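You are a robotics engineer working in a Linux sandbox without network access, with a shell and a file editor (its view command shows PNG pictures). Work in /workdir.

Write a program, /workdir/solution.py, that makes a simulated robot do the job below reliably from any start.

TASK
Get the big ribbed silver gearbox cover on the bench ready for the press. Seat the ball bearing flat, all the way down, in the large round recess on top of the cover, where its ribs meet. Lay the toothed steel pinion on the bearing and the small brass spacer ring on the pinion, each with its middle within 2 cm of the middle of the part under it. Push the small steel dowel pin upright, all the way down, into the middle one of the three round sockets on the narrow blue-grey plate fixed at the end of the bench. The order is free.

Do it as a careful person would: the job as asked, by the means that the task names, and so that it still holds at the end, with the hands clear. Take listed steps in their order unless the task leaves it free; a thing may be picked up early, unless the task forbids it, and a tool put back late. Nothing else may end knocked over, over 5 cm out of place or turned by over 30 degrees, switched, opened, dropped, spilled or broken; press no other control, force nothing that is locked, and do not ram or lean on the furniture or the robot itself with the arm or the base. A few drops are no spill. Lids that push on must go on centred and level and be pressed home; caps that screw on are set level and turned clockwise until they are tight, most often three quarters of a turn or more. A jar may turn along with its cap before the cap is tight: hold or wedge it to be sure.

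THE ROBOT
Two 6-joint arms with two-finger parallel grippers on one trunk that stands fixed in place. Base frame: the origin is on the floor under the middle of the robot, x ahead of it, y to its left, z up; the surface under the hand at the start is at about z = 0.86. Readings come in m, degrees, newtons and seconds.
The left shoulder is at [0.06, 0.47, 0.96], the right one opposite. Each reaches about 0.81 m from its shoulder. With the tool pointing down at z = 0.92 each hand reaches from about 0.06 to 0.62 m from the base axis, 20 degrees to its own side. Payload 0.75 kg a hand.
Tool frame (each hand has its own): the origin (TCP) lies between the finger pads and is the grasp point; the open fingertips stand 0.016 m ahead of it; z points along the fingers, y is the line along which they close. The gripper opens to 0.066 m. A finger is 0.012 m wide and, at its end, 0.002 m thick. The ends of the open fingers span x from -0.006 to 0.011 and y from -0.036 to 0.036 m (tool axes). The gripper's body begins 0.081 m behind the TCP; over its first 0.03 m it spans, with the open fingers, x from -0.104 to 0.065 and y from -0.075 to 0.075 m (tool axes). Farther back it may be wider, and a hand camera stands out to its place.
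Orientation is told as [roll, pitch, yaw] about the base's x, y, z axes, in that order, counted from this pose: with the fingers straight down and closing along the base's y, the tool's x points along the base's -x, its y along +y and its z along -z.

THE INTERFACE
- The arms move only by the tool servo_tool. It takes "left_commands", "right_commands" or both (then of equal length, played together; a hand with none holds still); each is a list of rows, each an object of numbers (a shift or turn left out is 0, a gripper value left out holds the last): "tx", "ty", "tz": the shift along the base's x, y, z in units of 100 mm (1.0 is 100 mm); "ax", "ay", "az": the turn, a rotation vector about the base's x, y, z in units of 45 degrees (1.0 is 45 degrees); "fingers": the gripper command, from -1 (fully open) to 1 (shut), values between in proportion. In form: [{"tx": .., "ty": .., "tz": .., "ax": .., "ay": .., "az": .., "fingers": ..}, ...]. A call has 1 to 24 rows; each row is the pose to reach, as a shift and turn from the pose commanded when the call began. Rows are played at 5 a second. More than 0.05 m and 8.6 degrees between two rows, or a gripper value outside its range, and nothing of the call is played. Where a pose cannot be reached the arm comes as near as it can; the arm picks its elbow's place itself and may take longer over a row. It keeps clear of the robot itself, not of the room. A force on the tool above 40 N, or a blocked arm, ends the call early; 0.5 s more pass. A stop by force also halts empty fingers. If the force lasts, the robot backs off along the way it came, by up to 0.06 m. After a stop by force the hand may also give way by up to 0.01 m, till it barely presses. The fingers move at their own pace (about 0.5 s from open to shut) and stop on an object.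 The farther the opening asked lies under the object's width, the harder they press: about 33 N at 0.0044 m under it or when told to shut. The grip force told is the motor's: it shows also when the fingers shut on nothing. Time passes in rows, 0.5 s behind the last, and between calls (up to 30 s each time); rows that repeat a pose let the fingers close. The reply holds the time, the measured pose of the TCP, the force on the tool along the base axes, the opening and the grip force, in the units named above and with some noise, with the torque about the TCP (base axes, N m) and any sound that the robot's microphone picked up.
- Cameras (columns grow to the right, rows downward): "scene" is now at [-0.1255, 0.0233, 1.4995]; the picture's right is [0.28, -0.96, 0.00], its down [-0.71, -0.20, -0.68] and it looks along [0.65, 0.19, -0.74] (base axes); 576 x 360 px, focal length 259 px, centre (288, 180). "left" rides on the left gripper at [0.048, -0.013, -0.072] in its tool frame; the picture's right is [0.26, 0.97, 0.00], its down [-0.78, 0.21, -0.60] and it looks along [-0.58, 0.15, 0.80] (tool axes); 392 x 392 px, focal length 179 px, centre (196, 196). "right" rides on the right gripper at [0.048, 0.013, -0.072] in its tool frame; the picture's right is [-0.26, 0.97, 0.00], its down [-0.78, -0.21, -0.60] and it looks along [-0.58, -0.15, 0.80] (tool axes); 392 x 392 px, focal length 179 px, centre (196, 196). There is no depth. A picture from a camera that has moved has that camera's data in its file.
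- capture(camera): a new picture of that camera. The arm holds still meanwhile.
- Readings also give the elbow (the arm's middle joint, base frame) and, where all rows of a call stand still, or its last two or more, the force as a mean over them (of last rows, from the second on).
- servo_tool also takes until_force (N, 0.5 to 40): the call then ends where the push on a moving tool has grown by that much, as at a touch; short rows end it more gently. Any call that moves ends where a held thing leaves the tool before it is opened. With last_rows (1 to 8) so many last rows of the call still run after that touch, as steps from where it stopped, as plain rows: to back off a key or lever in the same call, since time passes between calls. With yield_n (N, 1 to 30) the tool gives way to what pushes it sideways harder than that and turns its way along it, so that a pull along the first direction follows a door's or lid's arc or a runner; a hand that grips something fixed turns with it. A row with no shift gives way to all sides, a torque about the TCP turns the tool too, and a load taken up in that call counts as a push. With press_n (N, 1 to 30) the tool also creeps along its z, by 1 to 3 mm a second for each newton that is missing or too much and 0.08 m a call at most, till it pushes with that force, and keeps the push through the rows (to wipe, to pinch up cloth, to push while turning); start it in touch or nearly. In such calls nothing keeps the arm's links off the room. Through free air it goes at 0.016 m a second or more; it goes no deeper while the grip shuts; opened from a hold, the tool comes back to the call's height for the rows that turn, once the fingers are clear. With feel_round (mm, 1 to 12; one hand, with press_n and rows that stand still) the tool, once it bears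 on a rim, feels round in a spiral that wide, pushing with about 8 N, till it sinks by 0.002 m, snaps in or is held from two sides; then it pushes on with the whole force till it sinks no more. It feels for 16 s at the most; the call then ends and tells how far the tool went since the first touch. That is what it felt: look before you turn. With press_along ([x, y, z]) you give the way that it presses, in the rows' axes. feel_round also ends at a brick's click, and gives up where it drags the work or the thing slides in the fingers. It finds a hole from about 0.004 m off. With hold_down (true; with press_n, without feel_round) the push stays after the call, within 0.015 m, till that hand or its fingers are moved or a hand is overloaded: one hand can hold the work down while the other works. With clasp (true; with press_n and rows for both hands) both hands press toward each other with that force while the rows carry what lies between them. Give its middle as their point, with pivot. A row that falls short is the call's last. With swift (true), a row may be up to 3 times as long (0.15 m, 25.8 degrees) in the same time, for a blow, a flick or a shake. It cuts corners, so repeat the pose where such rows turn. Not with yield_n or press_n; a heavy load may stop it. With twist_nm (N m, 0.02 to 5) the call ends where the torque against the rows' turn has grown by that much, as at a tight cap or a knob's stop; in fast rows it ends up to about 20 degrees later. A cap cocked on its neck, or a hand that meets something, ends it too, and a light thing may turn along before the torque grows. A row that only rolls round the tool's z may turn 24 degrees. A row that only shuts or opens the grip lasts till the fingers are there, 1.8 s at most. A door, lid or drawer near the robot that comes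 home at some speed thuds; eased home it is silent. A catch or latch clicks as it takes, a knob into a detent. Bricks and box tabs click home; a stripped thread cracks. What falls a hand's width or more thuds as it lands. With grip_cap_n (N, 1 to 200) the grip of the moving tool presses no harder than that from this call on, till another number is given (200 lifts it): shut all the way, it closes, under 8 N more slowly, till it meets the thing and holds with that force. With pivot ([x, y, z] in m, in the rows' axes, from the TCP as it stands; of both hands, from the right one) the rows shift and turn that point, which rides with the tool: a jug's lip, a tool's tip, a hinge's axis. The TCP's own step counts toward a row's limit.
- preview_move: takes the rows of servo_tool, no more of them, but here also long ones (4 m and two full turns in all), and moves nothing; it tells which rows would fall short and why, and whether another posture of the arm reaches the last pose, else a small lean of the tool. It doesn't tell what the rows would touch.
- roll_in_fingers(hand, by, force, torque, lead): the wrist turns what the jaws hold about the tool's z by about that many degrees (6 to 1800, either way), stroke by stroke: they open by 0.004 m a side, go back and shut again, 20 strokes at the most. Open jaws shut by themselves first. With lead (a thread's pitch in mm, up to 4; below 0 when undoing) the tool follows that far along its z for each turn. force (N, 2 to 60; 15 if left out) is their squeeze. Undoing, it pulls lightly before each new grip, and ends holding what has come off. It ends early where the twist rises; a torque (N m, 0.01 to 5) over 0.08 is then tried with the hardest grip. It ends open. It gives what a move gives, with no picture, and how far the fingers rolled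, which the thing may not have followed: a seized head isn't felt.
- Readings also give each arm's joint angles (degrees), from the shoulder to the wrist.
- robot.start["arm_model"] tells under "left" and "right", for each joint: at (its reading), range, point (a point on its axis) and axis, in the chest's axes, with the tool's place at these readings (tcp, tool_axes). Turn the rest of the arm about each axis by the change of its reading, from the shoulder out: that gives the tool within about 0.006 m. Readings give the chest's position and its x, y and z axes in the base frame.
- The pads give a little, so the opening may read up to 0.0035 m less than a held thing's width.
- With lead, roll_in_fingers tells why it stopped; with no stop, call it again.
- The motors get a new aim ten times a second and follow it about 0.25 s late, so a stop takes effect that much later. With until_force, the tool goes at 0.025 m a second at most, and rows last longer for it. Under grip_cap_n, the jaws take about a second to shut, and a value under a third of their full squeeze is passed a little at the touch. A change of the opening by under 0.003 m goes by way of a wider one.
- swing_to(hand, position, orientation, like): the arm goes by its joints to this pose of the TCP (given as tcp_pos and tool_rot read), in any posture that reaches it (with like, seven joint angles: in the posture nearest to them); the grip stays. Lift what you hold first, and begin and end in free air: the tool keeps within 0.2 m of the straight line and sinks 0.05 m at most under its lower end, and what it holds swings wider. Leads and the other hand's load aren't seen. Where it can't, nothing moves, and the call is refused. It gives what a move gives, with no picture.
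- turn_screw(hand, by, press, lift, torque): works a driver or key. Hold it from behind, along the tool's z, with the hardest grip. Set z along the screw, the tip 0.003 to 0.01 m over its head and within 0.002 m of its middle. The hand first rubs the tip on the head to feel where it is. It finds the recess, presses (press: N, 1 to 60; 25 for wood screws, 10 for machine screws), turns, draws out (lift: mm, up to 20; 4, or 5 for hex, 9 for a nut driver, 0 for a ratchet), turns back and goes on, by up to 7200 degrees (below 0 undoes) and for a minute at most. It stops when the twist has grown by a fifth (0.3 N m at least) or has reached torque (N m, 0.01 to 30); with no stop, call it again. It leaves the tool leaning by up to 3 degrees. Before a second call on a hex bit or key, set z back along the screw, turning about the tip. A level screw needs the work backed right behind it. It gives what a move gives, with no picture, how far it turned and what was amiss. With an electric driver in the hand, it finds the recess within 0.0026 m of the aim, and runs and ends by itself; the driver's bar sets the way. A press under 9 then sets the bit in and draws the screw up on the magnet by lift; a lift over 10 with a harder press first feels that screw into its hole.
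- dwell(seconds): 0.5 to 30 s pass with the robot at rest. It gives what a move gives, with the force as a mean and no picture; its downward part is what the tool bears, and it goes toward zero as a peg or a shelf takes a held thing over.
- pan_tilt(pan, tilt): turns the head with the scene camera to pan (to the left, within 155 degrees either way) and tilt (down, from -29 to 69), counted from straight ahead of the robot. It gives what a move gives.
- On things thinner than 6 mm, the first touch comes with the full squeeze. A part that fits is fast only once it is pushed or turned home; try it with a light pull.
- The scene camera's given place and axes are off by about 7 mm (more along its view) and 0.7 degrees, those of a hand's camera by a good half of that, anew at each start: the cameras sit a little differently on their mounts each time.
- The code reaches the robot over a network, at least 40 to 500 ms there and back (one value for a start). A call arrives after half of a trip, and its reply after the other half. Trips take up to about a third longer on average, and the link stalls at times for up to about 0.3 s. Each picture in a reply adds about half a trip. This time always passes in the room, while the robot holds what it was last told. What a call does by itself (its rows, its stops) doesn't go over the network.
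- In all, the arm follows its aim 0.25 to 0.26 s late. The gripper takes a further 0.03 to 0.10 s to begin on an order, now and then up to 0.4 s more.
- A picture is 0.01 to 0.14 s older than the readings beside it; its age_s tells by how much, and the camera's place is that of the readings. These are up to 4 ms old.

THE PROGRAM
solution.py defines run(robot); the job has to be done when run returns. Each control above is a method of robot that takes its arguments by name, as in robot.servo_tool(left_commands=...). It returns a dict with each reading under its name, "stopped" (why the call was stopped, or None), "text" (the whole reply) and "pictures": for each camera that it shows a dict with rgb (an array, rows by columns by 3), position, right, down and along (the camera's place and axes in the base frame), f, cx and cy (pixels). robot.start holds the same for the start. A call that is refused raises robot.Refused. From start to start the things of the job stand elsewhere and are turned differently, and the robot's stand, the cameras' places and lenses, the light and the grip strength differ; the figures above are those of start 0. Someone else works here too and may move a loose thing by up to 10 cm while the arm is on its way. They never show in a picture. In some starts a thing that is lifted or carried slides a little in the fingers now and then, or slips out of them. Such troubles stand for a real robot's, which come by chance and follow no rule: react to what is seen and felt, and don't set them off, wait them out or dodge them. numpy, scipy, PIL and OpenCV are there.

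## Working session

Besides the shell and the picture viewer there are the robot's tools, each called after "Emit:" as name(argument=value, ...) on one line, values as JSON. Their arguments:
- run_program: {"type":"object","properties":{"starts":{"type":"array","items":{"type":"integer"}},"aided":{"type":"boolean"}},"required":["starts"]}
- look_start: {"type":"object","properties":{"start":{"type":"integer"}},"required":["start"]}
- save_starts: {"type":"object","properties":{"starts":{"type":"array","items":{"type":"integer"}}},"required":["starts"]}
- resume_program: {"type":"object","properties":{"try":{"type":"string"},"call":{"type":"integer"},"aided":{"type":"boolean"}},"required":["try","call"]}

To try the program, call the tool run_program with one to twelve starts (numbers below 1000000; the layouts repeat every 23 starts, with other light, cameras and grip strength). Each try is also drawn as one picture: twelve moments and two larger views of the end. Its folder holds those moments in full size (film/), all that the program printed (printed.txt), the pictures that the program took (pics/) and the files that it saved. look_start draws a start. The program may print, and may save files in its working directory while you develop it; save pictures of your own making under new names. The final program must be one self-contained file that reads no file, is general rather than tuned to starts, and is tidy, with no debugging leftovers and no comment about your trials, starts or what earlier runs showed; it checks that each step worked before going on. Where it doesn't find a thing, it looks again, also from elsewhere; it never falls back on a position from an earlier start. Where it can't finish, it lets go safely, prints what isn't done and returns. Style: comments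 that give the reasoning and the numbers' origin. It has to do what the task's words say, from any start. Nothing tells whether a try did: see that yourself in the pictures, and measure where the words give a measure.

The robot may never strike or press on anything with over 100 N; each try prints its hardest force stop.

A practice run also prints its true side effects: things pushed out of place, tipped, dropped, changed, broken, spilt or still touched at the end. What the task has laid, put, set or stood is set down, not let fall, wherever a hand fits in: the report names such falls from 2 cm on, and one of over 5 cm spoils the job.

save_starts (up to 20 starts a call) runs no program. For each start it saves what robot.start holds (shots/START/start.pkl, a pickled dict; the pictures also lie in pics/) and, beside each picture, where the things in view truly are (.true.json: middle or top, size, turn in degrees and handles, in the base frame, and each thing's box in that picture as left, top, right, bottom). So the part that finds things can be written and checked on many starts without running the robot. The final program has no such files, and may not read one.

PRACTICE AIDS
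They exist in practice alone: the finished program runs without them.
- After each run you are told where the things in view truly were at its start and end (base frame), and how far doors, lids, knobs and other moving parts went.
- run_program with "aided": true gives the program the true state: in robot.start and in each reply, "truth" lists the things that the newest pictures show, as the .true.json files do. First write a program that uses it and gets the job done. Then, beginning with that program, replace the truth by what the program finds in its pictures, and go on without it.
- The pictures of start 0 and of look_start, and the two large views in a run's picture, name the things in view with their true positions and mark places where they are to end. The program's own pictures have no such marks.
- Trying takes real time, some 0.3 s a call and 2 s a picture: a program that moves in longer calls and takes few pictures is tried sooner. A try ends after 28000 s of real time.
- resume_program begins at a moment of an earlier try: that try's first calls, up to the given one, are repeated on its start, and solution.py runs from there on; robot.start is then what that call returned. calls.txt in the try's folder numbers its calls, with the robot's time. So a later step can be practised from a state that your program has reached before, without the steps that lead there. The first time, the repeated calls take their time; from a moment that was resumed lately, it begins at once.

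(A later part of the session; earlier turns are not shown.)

Emit:
run_program(starts=[1], aided=true)

```text
start 1: the program ran to its end; ended at 122 s after 69 calls; force stops 0; side effects: pinion is still touched; picture: runs/007_start1/film.png
truly, at the start (base frame, m): ball bearing middle [0.322, 0.22, 0.868], turned 26.0 degrees; cover bearing seat top [0.57, 0.22, 0.911], turned -44.0 degrees; steel pinion middle [0.338, 0.368, 0.871], turned 29.0 degrees; twelve millimetre brass spacer middle [0.299, 0.039, 0.866], turned -108.0 degrees; dowel pin middle [0.445, -0.06, 0.866], turned -90.0 degrees; middle dowel socket top [0.63, -0.15, 0.868], turned -90.0 degrees; gearbox cover middle [0.575, 0.171, 0.895], turned -90.0 degrees; upper bench drawer middle [0.439, 0.147, 0.713], slid to 0.0 (shut 0.0, open 0.38); sponge middle [0.45, 0.55, 0.876]
truly, at the end (base frame, m): ball bearing middle [0.57, 0.219, 0.927], turned 49.0 degrees; cover bearing seat top [0.57, 0.22, 0.911], turned -44.0 degrees; steel pinion middle [0.339, 0.366, 0.92], turned 30.0 degrees; twelve millimetre brass spacer middle [0.299, 0.039, 0.866], turned -108.0 degrees; dowel pin middle [0.445, -0.06, 0.866], turned -90.0 degrees; middle dowel socket top [0.63, -0.15, 0.868], turned -90.0 degrees; sponge middle [0.45, 0.55, 0.876]; gearbox cover middle [0.575, 0.171, 0.895], turned -90.0 degrees; upper bench drawer middle [0.439, 0.147, 0.713], slid to 0.0 (shut 0.0, open 0.38); lower bench drawer middle [0.439, 0.147, 0.556], slid to 0.0 (shut 0.0, open 0.38)
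truly, parts that move: upper bench drawer slides from 0 (shut) to 380 (open) mm: 0 at the start, 0 to 0 on the way, 0 at the end; gauge plunger slides from 0 (shut) to 35 (open) mm: -0 at the start, -0 to -0 on the way, -0 at the end; lower bench drawer slides from 0 (shut) to 380 (open) mm: 0 at the start, 0 to 0 on the way, 0 at the end
]
  held share 0.76 hits 160 change [-0.1  0.1  0.2  0.  -0.2 -0. ] w 19.8 bearing [0.571, 0.22, 0.941] tilt 1 [564.  219.1 931.7] 0.6
  rel [ 2.   0.5 20.6] [-0.3  0.4]
cover share 0.55 hits 215 dz 0.4 slant 0.2 -> [562.1 218.8 911.4] 0.2 off [ 0.   0.4 -0.6  0.4  2.6  0. ]
  held share 0.80 hits 175 change [ 0.1 -0.1 -0.1  0.1  0.1 -0. ] w 19.7 bearing [0.569, 0.22, 0.942] tilt 0 [561.5 218.9 933.2] 0.5
  rel [-0.6  0.  21.7] [ 0.3 -0.5]
cover share 0.56 hits 221 dz 0.6 slant 0.2 -> [562.2 218.9 911.2] 0.1 off [ 0.   0.4 -0.6  0.3  2.6  0. ]
  held share 0.78 hits 169 change [-0.1  0.   0.1  0.1 -0.2 -0. ] w 19.7 bearing [0.57, 0.22, 0.943] tilt 1 [563.  219.2 933.2] 0.7
  rel [ 0.9  0.3 22.1] [ 0.4 -0.6]
cover share 0.58 hits 217 dz -0.0 slant 0.1 -> [562.4 219.  911. ] 0.1 off [ 0.   0.4 -0.7  0.3  2.6 -0. ]
  held share 0.77 hits 170 change [ 0.1 -0.1 -0.1  0.1  0.1 -0. ] w 19.7 bearing [0.569, 0.22, 0.935] tilt 0 [562.2 219.2 925.5] 0.5
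  rel [-0.2  0.2 14.5] [ 0.4 -0.2]
  sank 4.217573607729563 [-7.7, 3.0, 5.6]
cover share 0.64 hits 230 dz -0.5 slant 0.0 -> [562.7 219.2 910.8] 0.0 off [ 0.   0.4 -0.7  0.3  2.6 -0. ]
  held share 0.83 hits 170 change [ 0.1  0.1 -0.5 -0.6  1.1  0.2] w 19.8 bearing [0.57, 0.22, 0.932] tilt 2 [562.3 219.8 921.9] 2.1
  rel [-0.4  0.6 11.1] [ 1.3 -1.7]
  END bearing [0.57, 0.219, 0.927] tilt 10
pinion share 0.99 hits 178 dz 1.5 slant 0.0 -> [330.8 367.5 860.4] 0.0 off [ 0.   0.2 -0.3  0.3  2.5 -0.1]
pinion share 0.98 hits 158 dz 0.1 slant 0.2 -> [331.  368.2 860.2] 0.1 off [ 0.   0.1 -0.2  0.3  2.4 -0.1]
  at [ 0.6 -0.6 -4.7 -0.3  0.5  0.3]
  at [-0.1  0.5 -0.7 -0.3  0.1 -0.2]
  held share 0.94 hits 89 change [ 1.3 -1.  -0.2  0.1  0.5 -0. ] w 36.0 pinion [0.337, 0.368, 0.871] tilt 0 [329.4 367.9 860.2] 0.6
  held share 0.94 hits 90 change [ 1.4 -1.1 -0.7 -0.6 -0.2  0.2] w 26.8 pinion [0.335, 0.367, 0.871] tilt 0 [327.3 367.1 860.4] 0.4
  held share 0.76 hits 81 change [ -4.4  -0.4   3.6   2.  -13.8  -0.7] w 25.7 pinion [0.339, 0.366, 0.92] tilt 16 [333.1 364.  909.9] 13.8
Traceback (most recent call last):
  File "solution.py", line 613, in run
    try: _run(Spy(robot))
         ~~~~^^^^^^^^^^^^
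  File "solution.py", line 575, in run
    L.move(up,over(seat,.045),speed=.12); L.move(over(seat,.02));
    ~~~~~~^^^^^^^^^^^^^^^^^^^^^^^^^^^^^^
  File "solution.py", line 504, in move
    raise Trouble(f"the {self.side} arm does not reach {np.round(goal[:3, 3], 2)}")
<run_path>.Trouble: the left arm does not reach [0.6 0.2 1. ]
```

```bash
cd /workdir; ls; ls src dev runs; wc -l src/*.py dev/*.py
```

```text
__pycache__
dev
pics
runs
shots
solution.py
src
start0
v
dev:
ba1.pkl
ba1.py
ba1l.pkl
ba2.pkl
ba2.py
ba2s.pkl
ba3.pkl
ba3.py
ba4.pkl
ba4.py
ba5.py
build.sh
cal.py
edge.py
fing.py
fing2.py
fing3.py
hook.py
kin.py
mont.py
plot.py
t1.py
vis0.py
x0.py

runs:
003_start0
004_start0
005_start0
006_start1
006_start3
007_start1

src:
1_geometry.py
2_shapes.py
3_view.py
4_arm.py
   92 src/1_geometry.py
   88 src/2_shapes.py
  126 src/3_view.py
  236 src/4_arm.py
   54 dev/ba1.py
   36 dev/ba2.py
   22 dev/ba3.py
   20 dev/ba4.py
   24 dev/ba5.py
   27 dev/cal.py
   82 dev/edge.py
   16 dev/fing.py
   18 dev/fing2.py
   46 dev/fing3.py
   30 dev/hook.py
   26 dev/kin.py
   14 dev/mont.py
   18 dev/plot.py
   43 dev/t1.py
   25 dev/vis0.py
   44 dev/x0.py
 1087 total
```

```bash
cd /workdir; cat src/1_geometry.py src/2_shapes.py src/3_view.py
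```

```text
"""Get the gearbox cover ready for the press.

The left arm seats the bearing and lays the pinion and the spacer on it; the
right arm stands the dowel pin in the middle socket.

The arms read a centimetre or more wrong, while the bearing has 0.5 mm of play
and the pin 1 mm.  So the head camera only tells roughly where things are.
All fine work goes by the hand cameras: an edge model of each part is fitted to
the picture, which gives its pose against the fingers seen in the same camera.
Lengths are in metres, except in the tables of the parts' shapes (millimetres).
"""
import itertools

import cv2
import numpy as np

MM = 0.001
DEG = np.pi / 180
UP = np.array([0.0, 0.0, 1.0])
BENCH = 0.86    # height of the bench top, as the robot's description gives it


class Trouble(Exception):
    """A step did not work out; the caller looks again and retries."""


# ---------------------------------------------------------------- geometry

def turn(vector):
    """Rotation matrix of a rotation vector."""
    return cv2.Rodrigues(np.array(vector, float))[0]


def turn_vector(rotation):
    """Rotation vector of a rotation matrix."""
    skew = (rotation - rotation.T)[[2, 0, 1], [1, 2, 0]] / 2
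    sine, cosine = np.linalg.norm(skew), (np.trace(rotation) - 1) / 2
    if sine < 1e-6:
        return skew if cosine > 0 else cv2.Rodrigues(rotation.copy())[0].ravel()
    return skew * np.arctan2(sine, cosine) / sine


def pose(place=(0, 0, 0), rotation=np.eye(3)):
    """4 x 4 pose; rounded axes are squared up."""
    u, _, vt = np.linalg.svd(rotation)
    out = np.eye(4)
    out[:3, :3], out[:3, 3] = u @ vt, place
    return out


inverse = np.linalg.inv


def carry(frame, points):
    """Points given in a frame, told in the frame's parent."""
    return np.asarray(points) @ frame[:3, :3].T + frame[:3, 3]


def raised(frame, height):
    return pose(height * UP) @ frame


def gap(goal, frame):
    """Shift and turn (base axes) that take frame to goal."""
    return np.r_[goal[:3, 3] - frame[:3, 3], turn_vector(goal[:3, :3] @ frame[:3, :3].T)]


def nudged(frame, step):
    """The frame shifted, and turned about its own origin."""
    return pose(frame[:3, 3] + step[:3], turn(step[3:]) @ frame[:3, :3])


def levelling(axis):
    """The shortest turn that takes an axis straight up."""
    normal = np.cross(axis, UP)
    sine = np.linalg.norm(normal)
    return turn(normal * np.arctan2(sine, axis[2]) / max(sine, 1e-9))


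def slant(frame):
    return np.arccos(np.clip(frame[2, 2], -1, 1))


def facing(heading, lean, spin=0.0):
    """Tool axes: fingers down, leaning forward towards heading, spun about their length."""
    return turn(heading * UP) @ turn([0, -lean, 0]) @ np.diag([-1.0, 1, -1]) @ turn(spin * UP)


def wrapped(angle):
    return (angle + np.pi) % (2 * np.pi) - np.pi


# ------------------------------------------------------------------ shapes
# A shape is a table of edge samples: the point, the direction from the bright
# side of the edge to the dark one, and the edge's own direction.  Flat machined
# tops show brighter than the bevels, walls and holes round them, so most edges
# are the borders of top faces.  The sizes were measured on close-up pictures.

DISC, HOLE = 1, -1


def circle(radius, z, kind, x=0.0, y=0.0, span=(0, 360), step=3.0):
    count = max(10, int((span[1] - span[0]) * DEG * radius / step))
    angle = (span[0] + (np.arange(count) + 0.5) * (span[1] - span[0]) / count) * DEG
    out = np.c_[np.cos(angle), np.sin(angle), np.zeros(count)]
    return np.c_[([x, y, z] + radius * out) * MM, kind * out, np.cross(UP, out)]


def line(start, end, dark, step=3.0):
    run = np.subtract(end, start)
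    length = np.linalg.norm(run)
    count = max(3, int(length / step))
    points = start + run * (np.arange(count)[:, None] + 0.5) / count
    return np.c_[points * MM, np.tile(np.r_[dark, run / length], (count, 1))]


def cover_edges():
    """The cover's top, from the middle of the recess's floor."""
    edges = [circle(21.8, 0, HOLE), circle(36.95, 12.2, HOLE), circle(43.2, 12.2, DISC),
             circle(12.85, 8.2, HOLE, -84.9, -18.0), circle(17.05, 8.2, DISC, -84.9, -18.0)]
    for x, y in [(-81.4, 121.0), (-5.2, 145.6), (72.4, 125.9), (127.3, 68.3), (143.7, -15.2),
                 (113.8, -89.4), (-133.3, 59.5), (-136.0, -60.0), (-122.1, -190.3)]:
        edges += [circle(11.3, -11.6, DISC, x, y), circle(5.05, -11.6, HOLE, x, y)]   # bolt bosses
    for x, y in [(-18.4, 106.4), (103.6, -27.9), (-99.7, -70.3), (-74.8, -140.5), (69.2, 82.4)]:
        edges += [circle(8.6, 8.0, DISC, x, y), circle(3.75, 8.0, HOLE, x, y)]        # inner bosses
    for x, y in [(-27.7, 48.5), (48.5, 27.7), (28.2, -48.3)]:
        edges.append(circle(6.5, 18.5, DISC, x, y))
    # The keyhole-shaped wall round the recess: arcs between those three studs, and three sides.
    for span in [(-120, -75), (-50, 18), (42, 108)]:
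        edges += [circle(52.95, 17.05, HOLE, span=span), circle(57.55, 17.05, DISC, span=span)]
    for half, end, out in [(40.4, -119.9, -1), (44.8, -124.5, 1)]:
        edges.append(line((end, -33, 17.05), (end, 33, 17.05), (-out, 0, 0)))
        edges += [line((-108, side * half, 17.05), (-45, side * half, 17.05), (0, side * out, 0))
                  for side in (1, -1)]
    return np.vstack(edges)


def plate_edges():
    """Three bushings in a row along x, from the floor of the middle one; the plate is darker than the bench."""
    edges = []
    for x in (-65, 0, 65):
        edges += [circle(19.15, 26.7, DISC, x, step=2), circle(7.6, 26.7, HOLE, x, step=2)]
    for side in (1, -1):
        edges += [line((-92, side * 35.15, 0), (92, side * 35.15, 0), (0, -side, 0), 4),
                  line((side * 100.5, -28, 0), (side * 100.5, 28, 0), (-side, 0, 0), 4)]
    return np.vstack(edges)


def finger_edges(opening):
    """Outline of the black fingers in the tool frame: tip, back edge and front ridge of each."""
    edges = []
    for side in (1, -1):
        def at(x, y, z):
            return x, side * (opening / MM / 2 + y), z
        edges += [line(at(-2, 0, 14.8), at(5, 0, 15.3), (0, 0, -1), 0.6),
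                  line(at(-2, 0.3, 12), at(-20.7, 5.5, -40), (1, 0, 0), 1.8),
                  line(at(8.9, 3.1, 14), at(13, 11.1, -5.5), (-1, 0, 0), 1)]
    return np.vstack(edges)


class Shape:
    def __init__(self, name, edges, level, height=0.0, radius=0.0, bore=0.0):
        self.name, self.edges = name, edges
        self.level = level      # height of the shape's origin while it stands on the bench
        self.height, self.radius, self.bore = height * MM, radius * MM, bore * MM


def ring(name, height, radius, bore, circles):
    """A ring-shaped part, from the middle of its underside."""
    edges = np.vstack([circle(r, height, kind, step=2) for r, kind in circles])
    return Shape(name, edges, BENCH, height, radius, bore)


COVER = Shape("cover", cover_edges(), BENCH + 0.051, height=12.2, radius=36.5)
PLATE = Shape("socket plate", plate_edges(), BENCH + 0.008, height=26.7, radius=7)
BEARING = ring("bearing", 17, 36, 17.5, [(35.2, DISC), (31.1, HOLE), (22.3, DISC), (18.35, HOLE)])
PINION = ring("pinion", 22, 36, 12.5, [(24.4, HOLE), (19.75, DISC), (13.15, HOLE)])
SPACER = ring("spacer", 12, 19, 10.5, [(18.6, DISC), (10.95, HOLE)])


# ------------------------------------------------------------------ vision

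def sample(image, pixels):
    pixels = pixels.astype(np.float32)
    return cv2.remap(image, pixels[..., 0], pixels[..., 1], cv2.INTER_LINEAR)


def camera_pose(picture):
    return pose(picture["position"], np.array([picture[k] for k in ("right", "down", "along")]).T)


class Fit:
    """A shape's pose, its covariance, and how many of the edge samples in view agree with it."""

    def __init__(self, frame, cover, hits, seen):
        self.pose, self.cover, self.hits = frame, cover, hits
        self.share = hits / max(seen, 1)


class View:
    """A picture and the pose of the camera that took it."""

    def __init__(self, picture, camera, fingers=True):
        self.rgb, self.camera, self.focal = np.ascontiguousarray(picture["rgb"]), camera, picture["f"]
        self.middle = np.array([picture["cx"], picture["cy"]]) - 0.5    # pixel centres are whole numbers here
        grey = cv2.cvtColor(self.rgb, cv2.COLOR_RGB2GRAY).astype(np.float32)
        self.raw = grey * 170 / np.percentile(grey, 80)                  # the same contrast in any light
        self.grey = cv2.GaussianBlur(self.raw, (0, 0), 0.6)
        self.hidden = self.finger_mask() if fingers else np.zeros(grey.shape, bool)
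        self.hidden[:3] = self.hidden[-3:] = self.hidden[:, :3] = self.hidden[:, -3:] = True

    def finger_mask(self):
        """The fingers are the near-black areas that reach in from the picture's lower border."""
        dark = (cv2.GaussianBlur(self.raw, (0, 0), 1) < 48).astype(np.uint8)
        label = cv2.connectedComponents(cv2.morphologyEx(dark, cv2.MORPH_OPEN, np.ones((5, 5))))[1]
        low = len(label) // 3
        border = np.unique(np.r_[label[-1], label[low:, 0], label[low:, -1]])
        return cv2.dilate(np.isin(label, border[border > 0]).astype(np.uint8), np.ones((7, 7))) > 0

    def project(self, points):
        local = (points - self.camera[:3, 3]) @ self.camera[:3, :3]
        return local[..., :2] / np.maximum(local[..., 2:], 0.005) * self.focal + self.middle

    def blocked(self, pixels):
        column, row = np.clip(np.round(pixels), 0, np.array(self.grey.shape[::-1]) - 1).astype(int).T
        return self.hidden[row, column]

    def outline(self, edges, frame):
        """The edge samples in space and in the picture, and the picture's normals towards their dark sides."""
        points = carry(frame, edges[:, :3])
        pixels = self.project(points)
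        dark, along = (self.project(points + 1e-4 * edges[:, k:k + 3] @ frame[:3, :3].T) - pixels for k in (3, 6))
        normals = np.c_[-along[:, 1], along[:, 0]]
        normals *= (np.sign((normals * dark).sum(1)) / (np.linalg.norm(normals, axis=1) + 1e-12))[:, None]
        return points, pixels, normals

    def nearest_edges(self, pixels, normals, reach):
        """Along each normal the best fall in brightness: its distance, its weight, and whether it is in view."""
        steps = np.arange(-reach - 1, reach + 1.01, 0.5)
        profile = sample(self.grey, pixels[:, None] + steps[:, None] * normals[:, None])
        fall, steps = profile[:, :-2] - profile[:, 2:], steps[2:-2]
        before, here, after = fall[:, :-2], fall[:, 1:-1], fall[:, 2:]
        peak = (here >= before) & (here > after)
        # Past a clear contrast, being near counts for more than being strong.
        merit = peak * np.minimum(here, 25 + 0.2 * here) * np.exp(-0.5 * (steps / reach) ** 2)
        best = np.arange(len(pixels)), merit.argmax(1)
        bend = np.minimum(before[best] - 2 * here[best] + after[best], -1e-3)
        distance = steps[best[1]] + np.clip(0.25 * (before[best] - after[best]) / bend, -0.5, 0.5)
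        seen = ~self.blocked(pixels) & ~self.blocked(pixels + distance[:, None] * normals)
        return distance, (seen & peak[best]) * np.clip((here[best] - 3) / 15, 0, 1), seen

    def fit(self, edges, frame, prior, reaches=(4, 3, 2, 2, 1.5), expected=None):
        """Move a shape till its edges lie on the picture's.  prior: covariance of the expected pose."""
        expected = frame if expected is None else expected
        stiffness = inverse(prior)
        for reach in reaches:
            _, pixels, normals = self.outline(edges, frame)
            distance, weight, seen = self.nearest_edges(pixels, normals, reach)
            found = pixels + distance[:, None] * normals
            for spread in (reach / 2, reach / 3, reach / 4, reach / 4):
                points = carry(frame, edges[:, :3])
                miss = ((found - self.project(points)) * normals).sum(1)
                local = (points - self.camera[:3, 3]) @ self.camera[:3, :3]
                depth = np.maximum(local[:, 2:], 0.005)
                slope = np.c_[normals, -(normals * local[:, :2]).sum(1, keepdims=True) / depth]
                slope = slope * self.focal / depth @ self.camera[:3, :3].T
                jacobian = np.c_[slope, np.cross(points - frame[:3, 3], slope)]
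                # Samples scatter by 0.3 px, but neighbours err together, so each counts as 0.7 px.
                trust = weight / (1 + (miss / spread) ** 2) ** 2 / 0.7 ** 2
                cover = inverse(jacobian.T @ (jacobian * trust[:, None]) + stiffness)
                frame = nudged(frame, cover @ (jacobian.T @ (trust * miss) + stiffness @ gap(expected, frame)))
        return Fit(frame, cover, int(((weight > 0.2) & (np.abs(miss) < 0.8)).sum()), int(seen.sum()))

    def scores(self, edges, frame, shifts, blur=1.2, samples=130):
        """For each shift of the shape, how well the picture's gradients agree with its edges (1 at best)."""
        smooth = cv2.GaussianBlur(self.raw, (0, 0), blur)
        gradient = np.dstack([cv2.Sobel(smooth, -1, 1, 0), cv2.Sobel(smooth, -1, 0, 1)]) / 8
        gradient *= (~self.hidden / (np.linalg.norm(gradient, axis=2) + 4))[..., None]
        edges = edges[np.linspace(0, len(edges) - 1, min(samples, len(edges))).astype(int)]
        points = carry(frame, edges[:, :3])
        out = []
        for part in np.array_split(shifts, len(shifts) // 500 + 1):     # normals change little within a part
            normals = self.outline(edges, pose(part.mean(0)) @ frame)[2]
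            out.append(-(sample(gradient, self.project(points + part[:, None])) * normals).sum(2).mean(1))
        return np.concatenate(out)

    def search(self, edges, frame, half, step, rises=(0.0,), count=3, **options):
        """The best few poses of a shape within half of frame sideways and at the given rises."""
        side = np.arange(-half, half + step / 2, step)
        shifts = np.stack(np.meshgrid(side, side, rises), -1).reshape(-1, 3)
        tile = np.floor(shifts[:, :2] / 0.05)
        shifts = shifts[np.lexsort((tile[:, 0], tile[:, 1]))]
        scores = self.scores(edges, frame, shifts, **options)
        best = []
        for _ in range(count):
            shift = shifts[scores.argmax()]
            best.append((scores.max(), pose(shift) @ frame))
            scores[np.linalg.norm(shifts[:, :2] - shift[:2], axis=1) < 4 * step] = -1
        return best


def spread(shift, rise, tilt, spin):
    """Covariance of a pose from its standard deviations."""
    return np.diag(np.square([shift, shift, rise, tilt, tilt, spin]))
```

```bash
cd /workdir; cat src/4_arm.py; cat dev/t1.py dev/hook.py dev/build.sh
```

```text
# -------------------------------------------------------------------- arms

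JOINTS = [0, 1, 3, 4, 5, 6]     # the third of the seven readings belongs to no joint
# Friction makes each joint trail its command by this much before it moves at all, and a
# small move misses by about JITTER (both measured with slow ramps to and fro).
PLAY = np.array([0.17, 1.15, 0.6, 0.2, 0.2, 0.3]) * DEG
JITTER = np.array([0.05, 0.12, 0.15, 0.1, 0.1, 0.1]) * DEG
FULL_OPENING = 0.066
TIP = np.array([3.6, 0, 15.3]) * MM     # middle of the fingertips' end edges in the tool frame
TIP_HALF_WIDTH = 5 * MM


def tool_at(tip, rotation):
    """The tool pose whose fingertips' lowest corner is level with tip, their middle over it."""
    middle = np.add(tip, TIP_HALF_WIDTH * abs(rotation[2, 0]) * UP)
    return pose(middle - rotation @ TIP, rotation)


class Arm:
    """One arm and its camera.  Poses are true ones: the readings plus joint offsets learnt from pictures."""

    def __init__(self, robot, side):
        self.robot, self.side = robot, side
        start = robot.start
        model = start["arm_model"][side]
        chest = pose(start["chest position"], np.array(start["chest axes"]).T)
        self.home = np.array(model["at"])[JOINTS] * DEG
        self.limits = np.array(model["range"])[JOINTS].T * DEG
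        self.points = carry(chest, model["point"])[JOINTS]
        axes = np.array(model["axis"])[JOINTS] @ chest[:3, :3].T
        self.axes = axes / np.linalg.norm(axes, axis=1)[:, None]
        self.home_tool = chest @ pose(model["tcp"], np.array(model["tool_axes"]).T)
        self.shoulder = self.points[1]
        self.joints = self.home.copy()
        self.slack = np.zeros(6)                    # where each command stands within its joint's play
        self.offsets = np.zeros(6)
        self.doubt = np.diag(np.square([1.5, 2.5, 2.5, 2.5, 2.5, 2.0])) * DEG ** 2   # 2 to 6 degrees in all
        self.opening = start[side + "_grip_width"]
        self.stopped = None
        self.told_mount = inverse(self.home_tool) @ camera_pose(start["pictures"][side])
        self.mount = self.told_mount

    # Kinematics.

    def forward(self, joints):
        """Tool pose and Jacobian."""
        frame, axes, points = np.eye(4), [], []
        for axis, point, angle in zip(self.axes, self.points, joints - self.home):
            axes.append(frame[:3, :3] @ axis)
            points.append(carry(frame, point))
            step = np.eye(4)
            step[:3, :3] = turn(axis * angle)
            step[:3, 3] = point - step[:3, :3] @ point
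            frame = frame @ step
        frame = frame @ self.home_tool
        return frame, np.r_[np.cross(axes, frame[:3, 3] - np.array(points)).T, np.transpose(axes)]

    def jacobian_at(self, point):
        frame, jacobian = self.forward(self.joints + self.offsets)
        jacobian[:3] += np.cross(jacobian[3:].T, point - frame[:3, 3]).T
        return jacobian

    def solve(self, goal, joints):
        for _ in range(60):
            frame, jacobian = self.forward(joints)
            miss = gap(goal, frame)
            if np.abs(miss).max() < 1e-6:
                return joints
            step = np.linalg.solve(jacobian.T @ jacobian + 1e-6 * np.eye(6), jacobian.T @ miss)
            joints = joints + step * min(1, 0.3 / np.abs(step).max())
        return None

    def posture(self, goal):
        """Joint readings that put the tool at goal, elbow up and wrist down; None if it is out of reach."""
        # The elbow stays bent by 38 degrees or more: on a straighter arm the joints' friction
        # reads as up to 30 N and can trip the 40 N stop.
        low = np.maximum(self.limits[0] + 4 * DEG, np.array([-180, -180, 38, -100, 8, -180]) * DEG)
        high = np.minimum(self.limits[1] - 4 * DEG, np.array([180, 180, 180, 100, 180, 180]) * DEG)
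        waist = self.home[0] + self.axes[0, 2] * wrapped(self.heading(goal[:3, 3]) - self.heading(self.points[4]))
        seeds = [np.r_[waist, np.array([10, 90, 0, 60, spin]) * DEG] for spin in (0, 120, -120)]
        for seed in [self.joints + self.offsets] + seeds:
            joints = self.solve(goal, seed)
            if joints is not None:
                joints = wrapped(joints - self.offsets)
                if (joints > low).all() and (joints < high).all():
                    return joints
        return None

    def heading(self, place):
        return np.arctan2(place[1] - self.shoulder[1], place[0] - self.shoulder[0])

    @property
    def tool(self):
        return self.forward(self.joints + self.offsets)[0]

    @property
    def tip(self):
        return carry(self.tool, TIP)

    # Readings and pictures.

    def note(self, joints, commanded=0.0):
        """Take new joint readings, and keep track of the play that is used up."""
        self.slack = np.clip(self.slack + commanded - (joints - self.joints), -PLAY, PLAY)
        self.joints = joints

    def read(self, reply, commanded=0.0):
        """Joint angles are rounded to 0.1 degree, so the finer TCP reading polishes them."""
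        joints = np.array(reply[self.side + "_joint angles"])[JOINTS] * DEG
        frame, jacobian = self.forward(joints)
        slope = jacobian[:3]
        miss = reply[self.side + "_tcp_pos"] - frame[:3, 3]
        joints += slope.T @ np.linalg.solve(slope @ slope.T + (0.15 * MM / (0.04 * DEG)) ** 2 * np.eye(3), miss)
        self.note(joints, commanded)
        self.opening = reply[self.side + "_grip_width"]
        self.stopped = reply["stopped"]

    def picture(self):
        picture = self.robot.capture(camera=self.side)["pictures"][self.side]
        joints = self.solve(camera_pose(picture) @ inverse(self.told_mount), self.joints)
        if joints is not None:
            self.note(joints)
        return picture

    def look(self):
        picture = self.picture()
        return View(picture, self.tool @ self.mount)

    def calibrate(self, picture):
        """Find how the camera truly sits (up to 10 mm off) from the outline of the open fingers."""
        view = View(picture, self.told_mount, fingers=False)
        view.raw = np.minimum(view.raw, 70)     # nothing but black fingers against anything brighter
        edges = finger_edges(self.opening)
        frame = view.search(edges, pose(), 0.014, MM, np.arange(-14, 15) * MM, count=1, blur=1.5, samples=60)[0][1]
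        fit = view.fit(edges, frame, spread(4 * MM, 4 * MM, 0.35 * DEG, 0.35 * DEG), expected=pose())
        self.mount = inverse(fit.pose) @ self.told_mount
        return fit.share > 0.7

    def doubt_at(self, point):
        """Covariance of the pose in which the camera shows a thing at point; the arm also flexes a little."""
        jacobian = self.jacobian_at(point)
        return jacobian @ self.doubt @ jacobian.T + spread(1.5 * MM, 1.5 * MM, 0.25 * DEG, 0.25 * DEG)

    def learn(self, view, fit, level):
        """A thing that lies flat at a known height shows the error of the joint offsets (a Kalman step)."""
        told = np.ix_([2, 3, 4], [2, 3, 4])
        place = fit.pose[:3, 3]
        miss = np.r_[level - place[2], turn_vector(levelling(fit.pose[:3, 2]))[:2]]
        before = self.doubt_at(place)[told]
        gain = self.doubt @ self.jacobian_at(place)[2:5].T @ inverse(before)
        self.offsets = self.offsets + gain @ miss
        self.doubt = self.doubt - gain @ (before - fit.cover[told]) @ gain.T + (0.15 * DEG) ** 2 * np.eye(6)
        camera = self.tool @ self.mount
        fit.pose, view.camera = camera @ inverse(view.camera) @ fit.pose, camera

    # Motion.

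    def send(self, rows, **options):
        try:
            return self.robot.servo_tool(**{self.side + "_commands": rows}, **options)
        except self.robot.Refused as refusal:
            raise Trouble(f"the {self.side} arm refused a move: {refusal}") from None

    def drive(self, path, hold=2, relax=True, opening=None):
        """Follow joint readings, each command led by the joint's play; relax ends in the middle of the play."""
        slack, last = self.slack, self.joints
        commands = [last + slack]
        for joints in path:
            slack = np.where(np.abs(joints - last) > 1e-5, PLAY * np.sign(joints - last), slack)
            commands.append(joints + slack)
            last = joints
        commands += [commands[-1]] * hold + [last] * relax
        rows = commands[:1]
        for command in commands[1:]:    # a row may be 0.05 m and 8.6 degrees long
            step = gap(self.forward(command)[0], self.forward(rows[-1])[0])
            count = int(max(np.linalg.norm(step[:3]) / 0.044, np.linalg.norm(step[3:]) / (7.8 * DEG))) + 1
            rows += list(np.linspace(rows[-1], command, count + 1)[1:])
        moved = np.abs(last - self.joints) > 2 * PLAY
        for first in range(0, len(rows) - 1, 24):
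            part = rows[first:first + 25]
            origin = self.forward(part[0])[0]
            steps = [gap(self.forward(row)[0], origin) / np.repeat([0.1, 45 * DEG], 3) for row in part[1:]]
            steps = [dict(zip(("tx", "ty", "tz", "ax", "ay", "az"), step.tolist())) for step in steps]
            if opening is not None:
                steps[0]["fingers"] = 1 - 2 * opening / FULL_OPENING
            self.read(self.send(steps), part[-1] - part[0])
            if self.stopped:
                self.slack = np.zeros(6)
                return
        self.slack = np.where(moved, 0 if relax else slack, self.slack)

    def move(self, *goals, speed=0.15, **options):
        """Go through tool poses, turning the joints evenly between them and easing in and out."""
        stops = [self.joints]
        for goal in goals:
            stops.append(self.posture(goal))
            if stops[-1] is None:
                raise Trouble(f"the {self.side} arm does not reach {np.round(goal[:3, 3], 2)}")
        steps = [gap(self.forward(b)[0], self.forward(a)[0]) for a, b in zip(stops, stops[1:])]
        seconds = np.cumsum([0] + [max(np.linalg.norm(step[:3]) / speed, np.abs(b - a).max() / (30 * DEG), 0.01)
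                                   for step, a, b in zip(steps, stops, stops[1:])])
        share = np.linspace(0, 1, int(seconds[-1] * 6) + 3)[1:]
        times = seconds[-1] * (share - 0.4 * np.sin(2 * np.pi * share) / (2 * np.pi))
        self.drive(np.array([np.interp(times, seconds, column) for column in np.transpose(stops)]).T, **options)
        if self.stopped:
            raise Trouble(f"the {self.side} arm was stopped: {self.stopped}")

    def trim(self, goal, point=TIP, across=0.5 * MM, height=MM, tilt=DEG, tries=4):
        """Bring a point of the tool to its place at goal, moving as few of the sticky joints as will do."""
        weight = 1 / np.array([across, across, height, tilt, tilt, 3 * tilt])
        for _ in range(tries):
            here = self.tool @ pose(point)
            miss = weight * gap(goal @ pose(point), here)
            if np.abs(miss).max() < 1:
                return
            slope = weight[:, None] * self.jacobian_at(here[:3, 3])
            options = []
            for chosen in itertools.product((0, 1), repeat=6):
                part = slope * chosen
                step = np.linalg.solve(part.T @ part + np.eye(6) / (10 * DEG) ** 2, part.T @ miss)
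                options.append((np.sum((miss - part @ step) ** 2) + np.sum((part * JITTER) ** 2), step))
            step = min(options, key=lambda option: option[0])[1]
            if not step.any():
                return
            self.drive([self.joints + step / 2, self.joints + step], hold=3)

    def sink(self, depth, **options):
        """Lower the hand by the shoulder alone: friction locks the other joints, so it keeps its line."""
        step = np.eye(6)[1] * -depth / self.jacobian_at(self.tip)[2, 1]
        shares = np.linspace(0, 1, int(abs(depth) / (3 * MM)) + 3)[1:]
        self.drive([self.joints + share * step for share in shares], **options)

    def grip(self, opening, rows=5):
        self.drive([], hold=rows, relax=False, opening=opening)


def locate(arm,shape,guess,half=0.03):
    view=arm.look(); prior=arm.doubt_at(guess[:3,3]); sz=np.sqrt(prior[2,2])
    k=[2,3,4]; P=spread(.05,1,1,10*DEG); P[np.ix_(k,k)]=prior[np.ix_(k,k)]
    rises=np.arange(-2,2.1,max(.5,3*MM/sz))*sz if sz>3*MM else (0,)
    exp=pose([*guess[:2,3],shape.level],levelling(guess[:3,2])@guess[:3,:3])
    fits=[view.fit(shape.edges,f,P,(8,6,4,3,2,2,1.5) if shape is COVER else (4,3,2,2,1.5),expected=exp) for s,f in view.search(shape.edges,exp,half,1.5*MM,rises)]
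    fit=max(fits,key=lambda f:f.hits); z=fit.pose[2,3]; sl=slant(fit.pose)
    if fit.share>.55: arm.learn(view,fit,shape.level)
    print(shape.name,'share %.2f hits %d'%(fit.share,fit.hits),'dz %.1f slant %.1f'%((z-shape.level)/MM,sl/DEG),'->',fit.pose[:3,3]/MM,'%.1f'%(slant(fit.pose)/DEG),'off',arm.offsets/DEG)
    return fit.pose
def inhand(arm,shape,held,view=None):
    view=view or arm.look(); f=view.fit(shape.edges,arm.tool@held,spread(3*MM,3*MM,4*DEG,DEG),(6,4,3,2,2,1.5)); h=inverse(arm.tool)@f.pose
    print('  held share %.2f hits %d'%(f.share,f.hits),'change',gap(h,held)/np.repeat([MM,DEG],3),'w %.1f'%(arm.opening/MM),tr(shape.name),f.pose[:3,3]/MM,'%.1f'%(slant(f.pose)/DEG)); return h
def run(robot):
    L=Arm(robot,'left'); R=Arm(robot,'right'); print(L.calibrate(robot.start['pictures']['left']),R.calibrate(robot.start['pictures']['right']))
    R.move(pose([.3,-.42,1.1],facing(0,0)))
    s=true('cover'); hs=L.heading(s); lean=20*DEG; u=np.array([np.cos(hs),np.sin(hs),0])
    L.move(tool_at(s-.04*u+.11*UP,facing(hs,10*DEG))); seat=locate(L,COVER,pose(s))
    side=SIDE
    for shape,depth,op in((BEARING,10*MM,.034),(PINION,13*MM,.036),(SPACER,10*MM,.06)):
        b=true(shape.name); hb=L.heading(b); ln=lean if shape is not SPACER else 30*DEG; Rb=facing(hb,ln); mid=(shape.radius+shape.bore)/2*side*(shape is not SPACER)
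        L.move(raised(L.tool,.02),tool_at([*b[:2],1.0],Rb),tool_at([*b[:2],.94],Rb)); part=locate(L,shape,pose(b))
        def grasp(part): return tool_at(part[:3,3]+(shape.height-depth)*UP+mid*Rb[:,1],Rb)
        L.move(raised(grasp(part),depth+.014),opening=op); part=locate(L,shape,part,.009)
        g=grasp(part); L.trim(raised(g,depth+.006)); L.move(raised(g,.002),speed=.03); print('  at',gap(g,L.tool)/np.repeat([MM,DEG],3)); L.trim(g); print('  at',gap(g,L.tool)/np.repeat([MM,DEG],3))
        held=inverse(L.tool)@part; held=inhand(L,shape,held)
        L.grip(0,8); held=inhand(L,shape,held)
        L.move(raised(L.tool,.05),speed=.08); held=inhand(L,shape,held)
        Rs=facing(hs,ln); base={BEARING:COVER.height,PINION:.017,SPACER:.039}[shape]
        def over(seat,h):
            Rr=levelling(Rs@held[:3,2])@Rs; return pose(seat[:3,3]+(base+h)*UP-Rr@held[:3,3],Rr)
        up=L.tool.copy(); up[2,3]=over(seat,.045)[2,3]
        L.move(up,over(seat,.045),speed=.12); L.move(over(seat,.02)); 
        for k in range(5 if shape is BEARING else 2):
            seat=locate(L,COVER,seat,.012); 
            held=inhand(L,shape,held)
            e=inverse(seat)@L.tool@held; print('  rel',e[:3,3]/MM,e[:2,2]/DEG)
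            if k and np.hypot(*e[:2,3])<.4*MM: break
            L.trim(over(seat,.005),held[:3,3],across=.3*MM,height=1.5*MM,tilt=.6*DEG)
        z=L.tip[2]; L.sink(.018,relax=False); print('  sank',(z-L.tip[2])/MM,LAST['left_wrist_force'])
        seat=locate(L,COVER,seat,.006); held=inhand(L,shape,held); e=inverse(seat)@L.tool@held; print('  rel',e[:3,3]/MM,e[:2,2]/DEG)
        L.drive([L.joints]); L.grip(op-.004); L.move(raised(L.tool,.04),speed=.05); L.grip(.066); L.look(); print('  END',tr(shape.name))
SIDE=-1

# ---- dev hook
import pickle, traceback
np.set_printoptions(precision=1,suppress=True,linewidth=200)
LOG=[];TRUTH={};LAST={}
class Spy:
    def __init__(s,r):
        s._r=r; s.start=r.start; s.Refused=r.Refused; s._n=0; s._take('start',{},r.start)
    def _take(s,n,kw,rep):
        for t in rep.get('truth') or []: TRUTH[t['name']]=t
        LAST.update(rep); LOG.append(('call',n,kw,dict(rep)))
        if rep.get('stopped'): print('  [stop]',rep['stopped'])
    def __getattr__(s,n):
        def f(**kw):
            rep=getattr(s._r,n)(**kw); s._take(n,kw,rep); return rep
        return f
NAMES=dict(cover='cover bearing seat',bearing='ball bearing',pinion='steel pinion',spacer='twelve millimetre brass spacer',pin='dowel pin',plate='middle dowel socket')
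def true(n):
    t=TRUTH[NAMES[n]]; return np.array(t.get('centre',t.get('top')))
def tr(n):
    t=TRUTH.get(NAMES[n],{}); return '%s %s tilt %s'%(n,t.get('centre'),t.get('tilt'))
_fit=View.fit
def _spyfit(self,edges,frame,*a,**k):
    f=_fit(self,edges,frame,*a,**k); LOG.append(('fit',edges.astype(np.float32),inverse(self.camera)@f.pose,f.share,f.hits,inverse(self.camera)@frame)); return f
View.fit=_spyfit
_run=run
def run(robot):
    try: _run(Spy(robot))
    except Exception: traceback.print_exc()
    pickle.dump(LOG,open('log.pkl','wb'))
#!/bin/bash
# build.sh            -> clean program; build.sh hook -> with logging; build.sh FILE -> library + FILE + logging
cd /workdir
if [ -z "$1" ]; then cat src/*.py > solution.py; elif [ "$1" = hook ]; then cat src/*.py dev/hook.py > solution.py; else cat src/*.py $1 dev/hook.py > solution.py; fi
python3 -m py_compile solution.py
```

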